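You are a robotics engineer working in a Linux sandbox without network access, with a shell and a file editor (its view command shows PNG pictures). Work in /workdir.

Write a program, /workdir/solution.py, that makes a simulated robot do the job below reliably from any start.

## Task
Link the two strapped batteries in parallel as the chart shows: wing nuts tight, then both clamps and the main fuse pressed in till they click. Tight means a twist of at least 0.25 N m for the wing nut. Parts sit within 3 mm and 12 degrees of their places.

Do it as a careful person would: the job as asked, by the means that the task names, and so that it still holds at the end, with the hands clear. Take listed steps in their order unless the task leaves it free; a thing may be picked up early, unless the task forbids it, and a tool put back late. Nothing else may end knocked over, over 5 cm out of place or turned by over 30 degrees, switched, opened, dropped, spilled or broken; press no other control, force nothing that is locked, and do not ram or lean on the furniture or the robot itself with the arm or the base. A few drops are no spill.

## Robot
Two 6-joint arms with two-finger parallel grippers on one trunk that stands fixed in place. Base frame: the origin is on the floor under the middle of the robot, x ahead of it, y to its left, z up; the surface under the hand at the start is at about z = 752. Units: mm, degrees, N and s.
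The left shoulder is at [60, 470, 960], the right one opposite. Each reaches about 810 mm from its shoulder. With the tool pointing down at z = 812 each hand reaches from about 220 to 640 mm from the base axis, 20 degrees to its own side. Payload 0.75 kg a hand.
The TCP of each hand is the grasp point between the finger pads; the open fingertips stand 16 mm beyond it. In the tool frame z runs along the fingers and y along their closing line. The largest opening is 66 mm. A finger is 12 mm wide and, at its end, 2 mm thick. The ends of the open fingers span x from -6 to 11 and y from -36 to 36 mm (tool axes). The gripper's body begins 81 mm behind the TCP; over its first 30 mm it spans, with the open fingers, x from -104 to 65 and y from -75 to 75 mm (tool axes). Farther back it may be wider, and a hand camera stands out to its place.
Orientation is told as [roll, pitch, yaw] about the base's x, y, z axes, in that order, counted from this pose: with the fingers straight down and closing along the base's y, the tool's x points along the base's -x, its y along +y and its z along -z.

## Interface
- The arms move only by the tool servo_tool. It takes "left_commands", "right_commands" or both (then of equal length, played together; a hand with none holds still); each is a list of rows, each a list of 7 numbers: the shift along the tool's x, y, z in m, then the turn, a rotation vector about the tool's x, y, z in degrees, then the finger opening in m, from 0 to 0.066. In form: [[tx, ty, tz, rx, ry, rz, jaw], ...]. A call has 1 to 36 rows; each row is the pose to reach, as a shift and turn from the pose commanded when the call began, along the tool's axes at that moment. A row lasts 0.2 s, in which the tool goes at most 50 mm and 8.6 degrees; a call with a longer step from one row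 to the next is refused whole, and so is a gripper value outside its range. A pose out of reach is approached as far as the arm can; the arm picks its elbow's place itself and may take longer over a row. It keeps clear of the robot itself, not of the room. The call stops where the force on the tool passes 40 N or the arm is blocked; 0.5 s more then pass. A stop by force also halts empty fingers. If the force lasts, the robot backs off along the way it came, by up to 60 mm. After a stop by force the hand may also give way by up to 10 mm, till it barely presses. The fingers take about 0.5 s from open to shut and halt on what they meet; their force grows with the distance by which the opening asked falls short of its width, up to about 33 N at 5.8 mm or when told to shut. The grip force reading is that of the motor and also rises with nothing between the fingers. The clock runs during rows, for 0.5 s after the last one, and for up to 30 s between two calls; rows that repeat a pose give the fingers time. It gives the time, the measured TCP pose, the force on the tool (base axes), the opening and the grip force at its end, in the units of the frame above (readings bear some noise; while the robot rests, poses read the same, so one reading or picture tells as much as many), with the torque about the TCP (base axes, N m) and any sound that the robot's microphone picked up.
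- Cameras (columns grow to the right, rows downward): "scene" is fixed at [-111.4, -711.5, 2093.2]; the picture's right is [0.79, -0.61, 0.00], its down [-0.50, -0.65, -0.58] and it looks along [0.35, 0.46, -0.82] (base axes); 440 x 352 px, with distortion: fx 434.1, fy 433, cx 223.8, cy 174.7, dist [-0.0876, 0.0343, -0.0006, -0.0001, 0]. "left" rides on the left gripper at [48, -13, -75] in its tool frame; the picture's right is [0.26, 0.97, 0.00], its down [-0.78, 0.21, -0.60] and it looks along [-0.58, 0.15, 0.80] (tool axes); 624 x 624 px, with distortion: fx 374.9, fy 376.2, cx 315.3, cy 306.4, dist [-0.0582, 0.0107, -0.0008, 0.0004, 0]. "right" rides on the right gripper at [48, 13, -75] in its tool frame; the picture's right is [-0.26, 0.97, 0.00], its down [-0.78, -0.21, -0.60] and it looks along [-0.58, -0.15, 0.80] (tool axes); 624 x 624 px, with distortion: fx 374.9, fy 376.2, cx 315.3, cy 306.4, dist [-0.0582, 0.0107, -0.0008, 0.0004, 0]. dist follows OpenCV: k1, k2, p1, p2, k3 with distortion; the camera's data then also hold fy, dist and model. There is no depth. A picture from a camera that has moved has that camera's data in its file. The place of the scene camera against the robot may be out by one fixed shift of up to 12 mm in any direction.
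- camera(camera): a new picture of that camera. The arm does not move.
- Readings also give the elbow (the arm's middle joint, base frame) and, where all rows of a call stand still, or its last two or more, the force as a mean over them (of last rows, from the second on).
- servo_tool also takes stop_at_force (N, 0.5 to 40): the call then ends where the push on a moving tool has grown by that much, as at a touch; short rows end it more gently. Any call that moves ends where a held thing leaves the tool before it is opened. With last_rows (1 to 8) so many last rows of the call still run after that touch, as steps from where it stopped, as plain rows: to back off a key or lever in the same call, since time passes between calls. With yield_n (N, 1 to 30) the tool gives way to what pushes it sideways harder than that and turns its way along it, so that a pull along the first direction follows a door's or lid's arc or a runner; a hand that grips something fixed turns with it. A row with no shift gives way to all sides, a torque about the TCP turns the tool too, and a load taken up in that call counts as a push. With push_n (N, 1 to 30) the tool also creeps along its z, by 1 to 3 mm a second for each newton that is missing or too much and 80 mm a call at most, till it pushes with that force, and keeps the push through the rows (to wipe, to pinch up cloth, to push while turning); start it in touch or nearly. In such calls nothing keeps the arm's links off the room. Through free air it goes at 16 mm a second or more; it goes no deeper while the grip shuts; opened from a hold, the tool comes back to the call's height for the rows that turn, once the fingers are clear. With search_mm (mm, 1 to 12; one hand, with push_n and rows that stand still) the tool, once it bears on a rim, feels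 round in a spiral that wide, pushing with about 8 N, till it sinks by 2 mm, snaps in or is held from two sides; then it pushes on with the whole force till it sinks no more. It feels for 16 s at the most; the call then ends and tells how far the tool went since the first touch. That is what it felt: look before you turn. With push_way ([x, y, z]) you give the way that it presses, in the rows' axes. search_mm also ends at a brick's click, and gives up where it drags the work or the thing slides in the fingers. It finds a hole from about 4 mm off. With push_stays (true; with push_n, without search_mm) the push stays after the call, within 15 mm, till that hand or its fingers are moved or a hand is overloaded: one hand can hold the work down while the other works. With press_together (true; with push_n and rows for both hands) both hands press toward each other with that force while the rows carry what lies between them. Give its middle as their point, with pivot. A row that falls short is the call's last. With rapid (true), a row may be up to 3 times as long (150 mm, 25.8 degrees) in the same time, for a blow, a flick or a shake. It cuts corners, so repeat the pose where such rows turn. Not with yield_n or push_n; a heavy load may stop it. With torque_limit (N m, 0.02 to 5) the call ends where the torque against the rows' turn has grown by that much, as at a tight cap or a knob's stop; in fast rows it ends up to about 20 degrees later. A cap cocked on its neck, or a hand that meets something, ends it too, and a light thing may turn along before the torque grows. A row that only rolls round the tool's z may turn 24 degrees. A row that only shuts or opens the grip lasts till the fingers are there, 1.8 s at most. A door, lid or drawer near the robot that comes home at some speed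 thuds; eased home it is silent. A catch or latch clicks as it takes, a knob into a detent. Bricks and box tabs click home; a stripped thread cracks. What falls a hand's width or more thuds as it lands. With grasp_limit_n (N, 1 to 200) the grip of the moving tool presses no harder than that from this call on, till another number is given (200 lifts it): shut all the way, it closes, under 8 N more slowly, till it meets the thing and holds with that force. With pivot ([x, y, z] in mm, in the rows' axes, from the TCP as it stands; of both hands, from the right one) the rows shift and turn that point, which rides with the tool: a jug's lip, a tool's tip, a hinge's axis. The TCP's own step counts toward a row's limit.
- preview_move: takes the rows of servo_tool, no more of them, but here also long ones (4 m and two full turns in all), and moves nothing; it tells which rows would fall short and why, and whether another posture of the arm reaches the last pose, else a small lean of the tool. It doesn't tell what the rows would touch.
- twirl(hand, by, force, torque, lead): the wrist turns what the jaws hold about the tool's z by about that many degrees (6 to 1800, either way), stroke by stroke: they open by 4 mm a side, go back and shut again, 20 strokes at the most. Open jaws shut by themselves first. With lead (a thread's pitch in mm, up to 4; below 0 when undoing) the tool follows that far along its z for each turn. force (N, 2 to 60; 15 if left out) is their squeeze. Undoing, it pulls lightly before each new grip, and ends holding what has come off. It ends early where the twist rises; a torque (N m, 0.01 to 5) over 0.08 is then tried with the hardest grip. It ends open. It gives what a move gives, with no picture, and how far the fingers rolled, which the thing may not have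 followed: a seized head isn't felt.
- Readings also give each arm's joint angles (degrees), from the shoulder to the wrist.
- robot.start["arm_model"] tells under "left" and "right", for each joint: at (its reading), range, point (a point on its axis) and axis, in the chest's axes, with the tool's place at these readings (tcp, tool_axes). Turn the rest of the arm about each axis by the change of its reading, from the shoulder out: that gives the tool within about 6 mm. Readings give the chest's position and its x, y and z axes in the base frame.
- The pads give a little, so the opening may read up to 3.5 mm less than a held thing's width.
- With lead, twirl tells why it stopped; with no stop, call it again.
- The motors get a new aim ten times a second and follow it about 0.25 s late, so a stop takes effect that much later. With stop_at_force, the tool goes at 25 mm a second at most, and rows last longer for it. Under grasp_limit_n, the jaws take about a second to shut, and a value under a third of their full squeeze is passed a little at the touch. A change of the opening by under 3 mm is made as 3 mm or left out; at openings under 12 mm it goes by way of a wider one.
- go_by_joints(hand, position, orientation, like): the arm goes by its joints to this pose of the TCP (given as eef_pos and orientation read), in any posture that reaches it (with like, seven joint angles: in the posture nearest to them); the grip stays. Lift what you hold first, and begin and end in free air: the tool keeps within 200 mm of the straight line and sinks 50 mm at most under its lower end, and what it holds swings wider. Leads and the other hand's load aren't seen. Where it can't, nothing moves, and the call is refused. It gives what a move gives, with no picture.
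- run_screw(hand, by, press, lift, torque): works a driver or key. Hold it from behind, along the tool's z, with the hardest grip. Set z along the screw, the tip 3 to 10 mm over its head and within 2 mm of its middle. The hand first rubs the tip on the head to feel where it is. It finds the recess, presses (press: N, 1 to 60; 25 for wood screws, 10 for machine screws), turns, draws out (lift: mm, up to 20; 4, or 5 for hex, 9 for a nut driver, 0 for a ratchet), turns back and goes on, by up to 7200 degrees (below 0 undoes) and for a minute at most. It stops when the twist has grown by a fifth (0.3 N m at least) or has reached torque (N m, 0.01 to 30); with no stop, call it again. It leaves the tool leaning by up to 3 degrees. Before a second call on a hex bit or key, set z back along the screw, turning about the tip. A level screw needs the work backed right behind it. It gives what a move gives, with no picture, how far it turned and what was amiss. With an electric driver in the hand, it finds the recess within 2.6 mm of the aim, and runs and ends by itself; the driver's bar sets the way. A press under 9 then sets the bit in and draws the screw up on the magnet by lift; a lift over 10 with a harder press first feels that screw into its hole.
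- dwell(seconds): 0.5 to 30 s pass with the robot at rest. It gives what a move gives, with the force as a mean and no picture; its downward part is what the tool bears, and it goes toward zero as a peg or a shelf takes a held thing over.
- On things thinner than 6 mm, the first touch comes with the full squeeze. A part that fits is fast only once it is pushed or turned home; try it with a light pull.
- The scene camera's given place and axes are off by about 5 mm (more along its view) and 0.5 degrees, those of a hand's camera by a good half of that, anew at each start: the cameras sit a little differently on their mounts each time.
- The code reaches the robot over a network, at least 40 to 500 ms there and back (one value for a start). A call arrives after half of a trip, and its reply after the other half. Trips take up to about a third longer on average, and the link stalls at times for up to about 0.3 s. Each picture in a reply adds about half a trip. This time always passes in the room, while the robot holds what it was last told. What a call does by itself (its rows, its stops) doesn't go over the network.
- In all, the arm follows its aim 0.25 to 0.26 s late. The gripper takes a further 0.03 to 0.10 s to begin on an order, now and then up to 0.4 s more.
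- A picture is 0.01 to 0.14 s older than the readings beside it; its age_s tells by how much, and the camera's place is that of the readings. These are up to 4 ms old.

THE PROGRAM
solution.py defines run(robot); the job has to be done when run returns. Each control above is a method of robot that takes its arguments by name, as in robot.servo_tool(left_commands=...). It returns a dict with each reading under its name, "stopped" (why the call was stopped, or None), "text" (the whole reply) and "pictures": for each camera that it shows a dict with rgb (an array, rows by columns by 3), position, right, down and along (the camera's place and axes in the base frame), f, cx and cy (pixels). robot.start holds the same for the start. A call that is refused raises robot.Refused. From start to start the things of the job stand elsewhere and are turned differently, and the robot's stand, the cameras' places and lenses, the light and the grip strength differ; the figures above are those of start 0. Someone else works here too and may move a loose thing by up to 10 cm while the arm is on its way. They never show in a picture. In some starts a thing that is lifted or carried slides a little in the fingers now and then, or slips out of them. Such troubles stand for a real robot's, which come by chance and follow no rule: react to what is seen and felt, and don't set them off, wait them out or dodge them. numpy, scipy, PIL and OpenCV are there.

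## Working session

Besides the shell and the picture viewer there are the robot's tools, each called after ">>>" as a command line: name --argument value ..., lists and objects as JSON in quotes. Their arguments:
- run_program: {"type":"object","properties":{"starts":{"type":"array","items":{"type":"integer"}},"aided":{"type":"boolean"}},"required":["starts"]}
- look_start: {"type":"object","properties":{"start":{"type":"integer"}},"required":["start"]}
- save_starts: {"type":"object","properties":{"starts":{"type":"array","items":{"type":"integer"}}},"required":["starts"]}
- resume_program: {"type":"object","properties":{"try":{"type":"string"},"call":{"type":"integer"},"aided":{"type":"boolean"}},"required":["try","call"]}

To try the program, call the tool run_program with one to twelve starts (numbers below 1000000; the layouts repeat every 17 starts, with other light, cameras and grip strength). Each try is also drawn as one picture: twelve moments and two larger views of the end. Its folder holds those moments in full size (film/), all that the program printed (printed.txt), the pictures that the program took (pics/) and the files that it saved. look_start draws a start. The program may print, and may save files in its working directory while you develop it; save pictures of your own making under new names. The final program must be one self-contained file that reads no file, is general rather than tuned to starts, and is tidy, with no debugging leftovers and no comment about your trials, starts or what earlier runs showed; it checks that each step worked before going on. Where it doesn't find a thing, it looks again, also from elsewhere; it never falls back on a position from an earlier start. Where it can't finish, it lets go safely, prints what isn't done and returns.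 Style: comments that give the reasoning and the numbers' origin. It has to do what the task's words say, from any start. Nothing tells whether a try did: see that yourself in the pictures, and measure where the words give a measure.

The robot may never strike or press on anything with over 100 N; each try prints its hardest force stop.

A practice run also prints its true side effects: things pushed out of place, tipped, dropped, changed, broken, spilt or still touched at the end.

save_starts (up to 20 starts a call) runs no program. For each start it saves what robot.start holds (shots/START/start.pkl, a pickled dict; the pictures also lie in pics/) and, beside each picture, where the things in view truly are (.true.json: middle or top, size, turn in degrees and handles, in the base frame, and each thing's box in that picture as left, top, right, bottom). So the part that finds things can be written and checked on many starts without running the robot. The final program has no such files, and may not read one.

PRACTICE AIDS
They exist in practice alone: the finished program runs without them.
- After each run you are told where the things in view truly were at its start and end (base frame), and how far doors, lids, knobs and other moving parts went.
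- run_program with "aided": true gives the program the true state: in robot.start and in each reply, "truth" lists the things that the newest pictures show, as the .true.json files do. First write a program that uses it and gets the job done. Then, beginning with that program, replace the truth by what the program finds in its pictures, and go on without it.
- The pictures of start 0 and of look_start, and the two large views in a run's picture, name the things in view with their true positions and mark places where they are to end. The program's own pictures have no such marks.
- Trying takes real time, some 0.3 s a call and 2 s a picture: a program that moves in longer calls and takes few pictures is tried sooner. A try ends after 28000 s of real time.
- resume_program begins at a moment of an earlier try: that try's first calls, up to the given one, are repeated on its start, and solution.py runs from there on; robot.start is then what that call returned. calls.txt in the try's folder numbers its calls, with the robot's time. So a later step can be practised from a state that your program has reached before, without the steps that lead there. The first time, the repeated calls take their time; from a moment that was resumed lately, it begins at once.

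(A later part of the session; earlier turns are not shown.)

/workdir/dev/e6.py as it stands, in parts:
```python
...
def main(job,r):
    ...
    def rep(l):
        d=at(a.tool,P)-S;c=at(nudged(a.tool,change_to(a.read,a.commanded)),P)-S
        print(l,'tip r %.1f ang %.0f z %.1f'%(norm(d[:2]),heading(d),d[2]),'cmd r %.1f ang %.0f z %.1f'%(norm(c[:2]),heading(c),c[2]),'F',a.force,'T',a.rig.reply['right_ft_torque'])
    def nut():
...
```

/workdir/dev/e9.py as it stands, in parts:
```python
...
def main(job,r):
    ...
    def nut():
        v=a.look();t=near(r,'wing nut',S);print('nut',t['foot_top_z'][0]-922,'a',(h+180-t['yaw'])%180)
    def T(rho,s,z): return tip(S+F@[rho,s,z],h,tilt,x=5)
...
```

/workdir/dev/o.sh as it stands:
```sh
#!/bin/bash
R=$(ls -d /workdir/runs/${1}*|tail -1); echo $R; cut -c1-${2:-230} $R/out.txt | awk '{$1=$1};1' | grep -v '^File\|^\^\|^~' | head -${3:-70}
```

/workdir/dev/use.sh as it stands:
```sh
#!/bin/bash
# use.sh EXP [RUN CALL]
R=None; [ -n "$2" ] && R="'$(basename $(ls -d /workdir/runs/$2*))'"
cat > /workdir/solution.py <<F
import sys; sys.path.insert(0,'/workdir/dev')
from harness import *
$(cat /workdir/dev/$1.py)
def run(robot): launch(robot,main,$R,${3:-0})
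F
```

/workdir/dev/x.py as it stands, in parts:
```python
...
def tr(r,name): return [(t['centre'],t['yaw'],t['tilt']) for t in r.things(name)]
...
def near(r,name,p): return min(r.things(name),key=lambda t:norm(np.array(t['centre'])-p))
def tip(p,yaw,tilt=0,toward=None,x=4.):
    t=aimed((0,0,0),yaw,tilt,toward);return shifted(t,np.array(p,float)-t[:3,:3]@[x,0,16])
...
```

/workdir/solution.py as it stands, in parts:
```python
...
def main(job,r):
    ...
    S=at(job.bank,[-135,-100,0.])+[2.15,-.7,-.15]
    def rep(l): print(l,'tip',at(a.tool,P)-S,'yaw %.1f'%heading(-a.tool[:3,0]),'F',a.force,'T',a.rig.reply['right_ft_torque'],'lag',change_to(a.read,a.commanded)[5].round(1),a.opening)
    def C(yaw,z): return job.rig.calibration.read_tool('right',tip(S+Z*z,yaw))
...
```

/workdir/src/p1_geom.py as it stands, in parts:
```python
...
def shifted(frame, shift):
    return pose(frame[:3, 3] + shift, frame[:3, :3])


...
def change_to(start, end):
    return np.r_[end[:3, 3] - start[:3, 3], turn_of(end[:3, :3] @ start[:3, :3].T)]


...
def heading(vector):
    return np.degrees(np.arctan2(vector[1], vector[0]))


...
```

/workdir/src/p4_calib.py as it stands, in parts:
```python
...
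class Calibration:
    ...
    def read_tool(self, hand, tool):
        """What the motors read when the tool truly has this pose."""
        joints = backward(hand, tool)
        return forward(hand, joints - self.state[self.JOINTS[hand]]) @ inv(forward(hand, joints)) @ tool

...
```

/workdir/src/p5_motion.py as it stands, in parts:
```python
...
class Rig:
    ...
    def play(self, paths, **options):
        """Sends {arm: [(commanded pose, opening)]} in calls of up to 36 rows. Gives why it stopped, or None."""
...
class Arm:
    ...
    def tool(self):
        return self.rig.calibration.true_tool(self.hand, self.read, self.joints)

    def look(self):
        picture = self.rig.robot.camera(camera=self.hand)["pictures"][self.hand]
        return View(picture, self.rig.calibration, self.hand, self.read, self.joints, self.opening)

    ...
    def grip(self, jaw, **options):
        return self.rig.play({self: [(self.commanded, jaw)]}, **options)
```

>>> resume_program --try "runs/011_start0" --call 125 --aided true

```text
start 0: the program ran to its end; ended at 151 s after 7 calls; force stops 0; side effects: twin red nut1 is still touched; picture: runs/016_start0/film.png
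truly, at the start (base frame, mm): red ring lug middle [266.0, -259.0, 746.0], turned -95.0 degrees; red ring lug middle [331.0, -409.0, 746.0], turned 141.0 degrees; black ring lug middle [315.0, 541.0, 746.0], turned -69.0 degrees; black ring lug middle [296.0, 379.0, 746.0], turned 55.0 degrees; wing nut middle [365.0, -215.0, 751.0], turned -33.0 degrees; wing nut middle [363.0, -319.0, 751.0], turned 14.0 degrees; red push-on clamp middle [630.0, -429.0, 752.0], turned 174.0 degrees; wing nut middle [411.0, 356.0, 751.0], turned -22.0 degrees; wing nut middle [363.0, 401.0, 751.0], turned 5.0 degrees; black push-on clamp middle [607.0, 566.0, 752.0], turned 5.0 degrees; main fuse middle [583.0, 501.0, 759.0], turned -3.0 degrees; red link middle [275.0, -344.0, 745.0]
truly, at the end (base frame, mm): red ring lug middle [302.0, 151.0, 929.0], turned -127.0 degrees; red ring lug middle [277.0, -11.0, 929.0], turned 109.0 degrees; black ring lug middle [315.0, 541.0, 746.0], turned -69.0 degrees; black ring lug middle [296.0, 379.0, 746.0], turned 55.0 degrees; wing nut middle [365.0, -215.0, 751.0], turned -33.0 degrees; wing nut middle [285.0, -30.0, 939.0], turned 152.0 degrees; red push-on clamp middle [630.0, -429.0, 752.0], turned 174.0 degrees; wing nut middle [411.0, 356.0, 751.0], turned -22.0 degrees; wing nut middle [363.0, 401.0, 751.0], turned 5.0 degrees; black push-on clamp middle [607.0, 566.0, 752.0], turned 5.0 degrees; main fuse middle [583.0, 501.0, 759.0], turned -3.0 degrees; red link middle [264.0, 74.0, 925.0]; black link middle [331.0, 457.0, 745.0]; black feed middle [497.0, 467.0, 745.0]; red feed middle [491.0, -332.0, 745.0]; fuse rest middle [583.0, 499.0, 746.0], turned -3.0 degrees
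EXCEPTION
```

```bash
cd /workdir; dev/o.sh "" 200 40
```

```text
/workdir/runs/016_start0
[127 t124] turn tip [-3.86 2.49 21.18] yaw -28.7 F [0.7 2.8 2.6] T [0.04, 0.13, 0.06] lag -1.3 36.9
[130 t140] turn tip [-3.8 2.46 18.88] yaw -28.3 F [0.4 1.7 1.7] T [-0.11, 0.0, 0.05] lag -1.7 36.7
[132 t145] < servo_tool stopped in row 20 (right hand): the held thing left the tool; the commanded pose is now the measured one
Traceback (most recent call last):
main(r.job,r)
p+=[(C(y,z),0) for y in np.linspace(150,-30,9)];job.rig.play({a:p},rapid=True)
stopped = self.call("servo_tool", **rows, **options)["stopped"]
self.reply = getattr(self.robot, name)(**arguments)
if s.strict and name=='servo_tool' and (rep.get('stopped') and not ('stop_at_force' in a or 'torque_limit' in a or 'search_mm' in a) or 'out of reach' in rep['text']): raise RuntimeError('strict')
RuntimeError: strict

[132 t145] real 41
```

```bash
cd /workdir
cat > dev/e7.py <<'E'
from x import *
def main(job,r):
    a=job.right;r.strict=True;P=np.array([2,0,16.])
    S=at(job.bank,[-135,-100,0.])+[2.15,-.7,-.15]
    def rep(l): print(l,'tip',at(a.tool,P)-S,'yaw %.1f'%heading(-a.tool[:3,0]),'F',a.force,'T',a.rig.reply['right_ft_torque'],'lag',change_to(a.read,a.commanded)[5].round(1),a.opening)
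    def nut(): a.look();t=near(r,'wing nut',S);print(t['foot_top_z'][0]-922,t['yaw'],[x[1:] for x in tr(r,'red ring lug')])
    off=np.zeros(3)
    def C(yaw,z): return shifted(job.rig.calibration.read_tool('right',tip(S+Z*z,yaw,x=2)),off)
    a.grip(48);nut();zb=5.6;y=-30;Y0,Y1=190,-45
    for k in range(8):
        z=zb+14;p=[(C(y,z+28),26)]+[(C(u,z+28),26) for u in np.linspace(y,Y0,11)]+[(C(Y0,z),26)];zb-=.625
        job.rig.play({a:p},rapid=True);miss=S+Z*z-at(a.tool,P)
        if k<2: rep('in');off+=miss*[.5,.5,1]
        if k<4:
            job.rig.play({a:[(C(u,z),26) for u in np.linspace(Y0,Y1,11)]},rapid=True);y=Y1
            if k%3==0: rep('turn');nut()
            continue
        y=Y0-30
        job.rig.play({a:[(C(y+15,z),26)]},rapid=True)
        while y>Y1:
            y-=12;job.rig.play({a:[(C(y,z),26)]},rapid=True)
            if a.rig.reply['right_ft_torque'][2]>.15: break
        else: rep(k);nut();continue
        break
    rep('seat %d'%k);nut()
    for j in range(12):
        y-=6;job.rig.play({a:[(C(y,z),26)]});rep('tight')
        if j%2: nut()
E
dev/use.sh e7 016 131
```

```text
(no output)
```

>>> resume_program --try "runs/016_start0" --call 131 --aided true

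```text
start 0: the program ran to its end; ended at 149 s after 3 calls; force stops 0; side effects: none; picture: runs/017_start0/film.png
truly, at the start (base frame, mm): red ring lug middle [266.0, -259.0, 746.0], turned -95.0 degrees; red ring lug middle [331.0, -409.0, 746.0], turned 141.0 degrees; black ring lug middle [315.0, 541.0, 746.0], turned -69.0 degrees; black ring lug middle [296.0, 379.0, 746.0], turned 55.0 degrees; wing nut middle [365.0, -215.0, 751.0], turned -33.0 degrees; wing nut middle [363.0, -319.0, 751.0], turned 14.0 degrees; red push-on clamp middle [630.0, -429.0, 752.0], turned 174.0 degrees; wing nut middle [411.0, 356.0, 751.0], turned -22.0 degrees; wing nut middle [363.0, 401.0, 751.0], turned 5.0 degrees; black push-on clamp middle [607.0, 566.0, 752.0], turned 5.0 degrees; main fuse middle [583.0, 501.0, 759.0], turned -3.0 degrees; red link middle [275.0, -344.0, 745.0]
truly, at the end (base frame, mm): red ring lug middle [302.0, 151.0, 929.0], turned -127.0 degrees; red ring lug middle [277.0, -11.0, 929.0], turned 109.0 degrees; black ring lug middle [315.0, 541.0, 746.0], turned -69.0 degrees; black ring lug middle [296.0, 379.0, 746.0], turned 55.0 degrees; wing nut middle [365.0, -215.0, 751.0], turned -33.0 degrees; wing nut middle [285.0, -30.0, 939.0], turned -4.0 degrees; red push-on clamp middle [630.0, -429.0, 752.0], turned 174.0 degrees; wing nut middle [411.0, 356.0, 751.0], turned -22.0 degrees; wing nut middle [363.0, 401.0, 751.0], turned 5.0 degrees; black push-on clamp middle [607.0, 566.0, 752.0], turned 5.0 degrees; main fuse middle [583.0, 501.0, 759.0], turned -3.0 degrees; red link middle [264.0, 74.0, 925.0]; black link middle [331.0, 457.0, 745.0]; black feed middle [497.0, 467.0, 745.0]; fuse rest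 middle [583.0, 499.0, 746.0], turned -3.0 degrees; red feed middle [491.0, -332.0, 745.0]
EXCEPTION
```

```bash
cd /workdir; dev/o.sh "" 200 40
```

```text
/workdir/runs/017_start0
[133 t147] 5.0 -103.0 [(-127.0, 4), (109.0, 3)]
[134 t147] < servo_tool stopped in row 9 (right hand): the held thing left the tool; the commanded pose is now the measured one
Traceback (most recent call last):
main(r.job,r)
job.rig.play({a:p},rapid=True);miss=S+Z*z-at(a.tool,P)
stopped = self.call("servo_tool", **rows, **options)["stopped"]
self.reply = getattr(self.robot, name)(**arguments)
if s.strict and name=='servo_tool' and (rep.get('stopped') and not ('stop_at_force' in a or 'torque_limit' in a or 'search_mm' in a) or 'out of reach' in rep['text']): raise RuntimeError('strict')
RuntimeError: strict

[134 t147] real 9
```

```bash
cd /workdir; wc -l src/*.py dev/*.py
```

```text
  147 src/p1_geom.py
  292 src/p2_vision.py
  128 src/p3_models.py
  154 src/p4_calib.py
  132 src/p5_motion.py
   47 src/p6_job.py
   23 dev/ba.py
   24 dev/banks.py
   42 dev/base0.py
   13 dev/cam0.py
   14 dev/e1.py
   12 dev/e2.py
   12 dev/e3.py
   15 dev/e4.py
   16 dev/e5.py
   21 dev/e6.py
   28 dev/e7.py
   18 dev/e8.py
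   18 dev/e9.py
   27 dev/fit1.py
   35 dev/g_batt.py
   28 dev/g_fing.py
   67 dev/g_parts.py
   47 dev/g_parts2.py
   61 dev/harness.py
   15 dev/jl.py
   22 dev/kin0.py
   64 dev/lib.py
   11 dev/mont.py
   22 dev/ortho.py
   53 dev/sfm.py
   20 dev/show.py
   14 dev/t_first.py
   19 dev/x.py
 1661 total
```

```bash
cd /workdir; cat src/p1_geom.py src/p5_motion.py
```

```text
from collections import namedtuple

import cv2
import numpy as np
from scipy.optimize import least_squares, minimize
from scipy.spatial import ConvexHull
from scipy.spatial.transform import Rotation

# ------------------------------------------------------------------ poses
# A pose is a 4 x 4 matrix (mm). A small change of one is six numbers: a shift (mm) and a turn
# about its own origin (a rotation vector in degrees), both along the outer frame's axes.

X, Y, Z = np.eye(3)
HANDS = ("left", "right")
SIDE = {"left": 1.0, "right": -1.0}
DOWN = np.diag([-1.0, 1.0, -1.0])       # the tool's axes at orientation [0, 0, 0]
inv = np.linalg.inv
norm = np.linalg.norm


def unit(v):
    return v / np.maximum(norm(v, axis=-1, keepdims=True), 1e-9)


def turn(vector):
    return Rotation.from_rotvec(vector, degrees=True).as_matrix()


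def turn_of(rotation):
    return Rotation.from_matrix(rotation).as_rotvec(degrees=True)


def pose(place=(0, 0, 0), rotation=np.eye(3)):
    result = np.eye(4)
    result[:3, :3], result[:3, 3] = rotation, place
    return result


def upright(place, yaw=0.0):
    return pose(place, turn(Z * yaw))


def at(frame, points):
    return np.asarray(points, float) @ frame[:3, :3].T + frame[:3, 3]


def shifted(frame, shift):
    return pose(frame[:3, 3] + shift, frame[:3, :3])


def nudged(frame, change):
    return pose(frame[:3, 3] + change[:3], turn(change[3:]) @ frame[:3, :3])


def change_to(start, end):
    return np.r_[end[:3, 3] - start[:3, 3], turn_of(end[:3, :3] @ start[:3, :3].T)]


def turned_about(frame, point, vector):
    rotation = turn(vector)
    return pose(point + rotation @ (frame[:3, 3] - point), rotation @ frame[:3, :3])


def heading(vector):
    return np.degrees(np.arctan2(vector[1], vector[0]))


def way(yaw):
    return turn(Z * yaw)[:, 0]


def wrap(angle, period=360.0):
    return (angle + period / 2) % period - period / 2


def angle_between(a, b):
    return np.degrees(np.arccos(np.clip(unit(a) @ unit(b), -1, 1)))


def in_axes(covariance, rotation):
    """The covariance of a pose change, given along the rotation's axes, in the outer frame's."""
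    both = np.kron(np.eye(2), rotation)
    return both @ covariance @ both.T


def carried(covariance, offset):
    """The covariance of a pose change, told about a point this far from its origin."""
    lever = np.eye(6)
    lever[:3, 3:] = np.cross(np.radians(np.eye(3)), offset).T
    return lever @ covariance @ lever.T


def spread(*sigmas):
    return np.diag(np.square(sigmas, dtype=float))


# ------------------------------------------------------------------ the arms' kinematics
# Lengths and joint ranges from robot.start["arm_model"]; the joint that never moves is left out.

UPPER_ARM, FOREARM, WRIST_TO_TCP = np.array([60.0, 0.0, 300.0]), 300.0, 199.7
FULL_REACH = norm(UPPER_ARM) + FOREARM
JOINT_LOW = np.array([-175, -104, 2, -175, -105, -175])
JOINT_HIGH = np.array([175, 70, 178, 175, 126, 175])


def shoulder(hand):
    return np.array([60.0, 470.0 * SIDE[hand], 960.0])


def _about_y(angle):
    return np.array([[np.cos(angle), 0, np.sin(angle)], [0, 1, 0], [-np.sin(angle), 0, np.cos(angle)]])


def _about_z(angle):
    return np.array([[np.cos(angle), -np.sin(angle), 0], [np.sin(angle), np.cos(angle), 0], [0, 0, 1]])


def forward(hand, joints):
    q, sense = np.radians(joints), -SIDE[hand]
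    upper = _about_z(sense * q[0]) @ _about_y(q[1])
    lower = upper @ _about_y(q[2])
    tool = lower @ _about_z(sense * q[3]) @ _about_y(q[4]) @ _about_z(sense * q[5])
    return pose(shoulder(hand) + upper @ UPPER_ARM + lower[:, 2] * FOREARM + tool[:, 2] * WRIST_TO_TCP, tool)


def stretch(hand, tool):
    """The distance from the shoulder to the wrist."""
    return norm(tool[:3, 3] - tool[:3, 2] * WRIST_TO_TCP - shoulder(hand))


def backward(hand, tool):
    """The joints for a pose, elbow up; beyond the reach, those of the stretched arm."""
    wrist = tool[:3, 3] - tool[:3, 2] * WRIST_TO_TCP - shoulder(hand)
    upper, crank, sense = norm(UPPER_ARM), np.arctan2(UPPER_ARM[0], UPPER_ARM[2]), -SIDE[hand]
    bend = np.arccos(np.clip((wrist @ wrist - upper ** 2 - FOREARM ** 2) / (2 * upper * FOREARM), -1, 1))
    swing = np.arctan2(wrist[1], wrist[0])
    lean = (np.arctan2(norm(wrist[:2]), wrist[2]) - crank
            - np.arctan2(FOREARM * np.sin(bend), upper + FOREARM * np.cos(bend)))
    rest = (_about_z(swing) @ _about_y(lean + bend + crank)).T @ tool[:3, :3]
    return np.degrees([sense * swing, lean, bend + crank, sense * np.arctan2(rest[1, 2], rest[0, 2]),
                       np.arccos(np.clip(rest[2, 2], -1, 1)), sense * np.arctan2(rest[2, 1], -rest[2, 0])])


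def aimed(place, yaw=0.0, tilt=0.0, toward=None):
    """A tool pose: fingers down, turned by yaw, then leant so that they point out toward a heading."""
    lean = turn(np.cross(way(yaw if toward is None else toward), Z) * tilt)
    return pose(place, lean @ turn(Z * yaw) @ DOWN)


# ------------------------------------------------------------------ moving the arms

class Trouble(Exception):
    """A step didn't work out."""


def read_pose(reply, hand):
    rotation = Rotation.from_euler("xyz", reply[hand + "_orientation"], degrees=True).as_matrix()
    return pose(reply[hand + "_eef_pos"], rotation @ DOWN)


def camera_pose(picture):
    axes = np.array([picture["right"], picture["down"], picture["along"]]).T
    return pose(picture["position"], Rotation.from_matrix(axes).as_matrix())


def between(start, end, fraction):
    return nudged(start, fraction * change_to(start, end))


class Rig:
    """The robot with its latest readings and its calibration."""

    def __init__(self, robot):
        self.robot = robot
        self.reply = robot.start
        self.calibration = Calibration({
            hand: inv(read_pose(robot.start, hand)) @ camera_pose(robot.start["pictures"][hand]) for hand in HANDS})
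        self.left, self.right = Arm(self, "left"), Arm(self, "right")

    def call(self, name, **arguments):
        try:
            self.reply = getattr(self.robot, name)(**arguments)
        except self.robot.Refused as refusal:
            raise Trouble(f"the robot refused a move: {refusal}") from refusal
        return self.reply

    def play(self, paths, **options):
        """Sends {arm: [(commanded pose, opening)]} in calls of up to 36 rows. Gives why it stopped, or None."""
        length = max(len(path) for path in paths.values())
        paths = {arm: path + path[-1:] * (length - len(path)) for arm, path in paths.items()}
        for first in range(0, length, 36):
            rows = {arm.hand + "_commands": [arm.row(*step) for step in path[first:first + 36]]
                    for arm, path in paths.items()}
            stopped = self.call("servo_tool", **rows, **options)["stopped"]
            for arm, path in paths.items():
                arm.commanded, arm.jaw = path[first:first + 36][-1]
                # After a stop the robot takes the measured pose as the commanded one; after a call that
                # steers by itself or falls short, the command is near where the arm is.
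                short = f"{arm.hand} hand out of reach" in self.reply["text"]
                if stopped or short or "push_n" in options or "yield_n" in options:
                    arm.commanded = arm.read
            if stopped:
                return stopped
        return None


class Arm:
    """One arm. Poses are true ones (calibrated), apart from read and commanded, which are the motors'."""

    def __init__(self, rig, hand):
        self.rig, self.hand, self.side = rig, hand, SIDE[hand]
        self.commanded, self.jaw = self.read, min(self.opening, 66.0)

    @property
    def read(self):
        return read_pose(self.rig.reply, self.hand)

    @property
    def joints(self):
        return np.delete(np.array(self.rig.reply[self.hand + "_joint angles"], float), 2)

    @property
    def opening(self):
        return self.rig.reply[self.hand + "_gripper_width"]

    @property
    def force(self):
        return np.array(self.rig.reply[self.hand + "_contact_force"], float)

    @property
    def tool(self):
        return self.rig.calibration.true_tool(self.hand, self.read, self.joints)

    def look(self):
        picture = self.rig.robot.camera(camera=self.hand)["pictures"][self.hand]
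        return View(picture, self.rig.calibration, self.hand, self.read, self.joints, self.opening)

    def row(self, command, jaw):
        step = inv(self.commanded) @ command
        return [float(v) for v in (*step[:3, 3] / 1000, *turn_of(step[:3, :3]), np.clip(jaw, 0, 66) / 1000)]

    def steps(self, commands, jaw=None, speed=40.0, spin=8.0):
        """Rows through these commanded poses, of at most speed mm and spin degrees each."""
        path, last = [], self.commanded
        for command in commands:
            change = change_to(last, command)
            roll = abs(change[3:] @ last[:3, 2])
            # A row that only rolls about the tool's z may turn nearly three times as far.
            only_rolls = norm(change[:3]) < 1e-3 and norm(change[3:]) - roll < 1e-6
            count = max(1, norm(change[:3]) / speed, norm(change[3:]) / (spin if only_rolls else min(spin, 8.0)))
            count = int(np.ceil(count - 1e-6))
            path += [(between(last, command, k / count), self.jaw if jaw is None else jaw)
                     for k in range(1, count + 1)]
            last = command
        return path

    def path(self, targets, **how):
        return self.steps([self.rig.calibration.read_tool(self.hand, target) for target in targets], **how)

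    def go(self, *targets, jaw=None, speed=40.0, **options):
        return self.rig.play({self: self.path(targets, jaw=jaw, speed=speed)}, **options)

    def correction(self, target):
        """The command that takes the tool from where it truly is to the target, keeping the present lag."""
        return nudged(self.commanded, change_to(self.tool, target))

    def nudge(self, target, jaw=None, speed=40.0, **options):
        return self.rig.play({self: self.steps([self.correction(target)], jaw, speed)}, **options)

    def settle(self, target, point=(5.0, 0.0, 12.0), tolerance=0.8, tries=5):
        """Corrects sag and friction until a point of the tool is at its place. Gives the miss."""
        for attempt in range(tries + 1):
            miss = at(target, point) - at(self.tool, point)
            if norm(miss) < tolerance and (attempt or norm(change_to(self.tool, target)[3:]) < 1) or attempt == tries:
                return miss
            self.nudge(target if attempt < 2 else shifted(self.tool, miss))

    def grip(self, jaw, **options):
        return self.rig.play({self: [(self.commanded, jaw)]}, **options)
```

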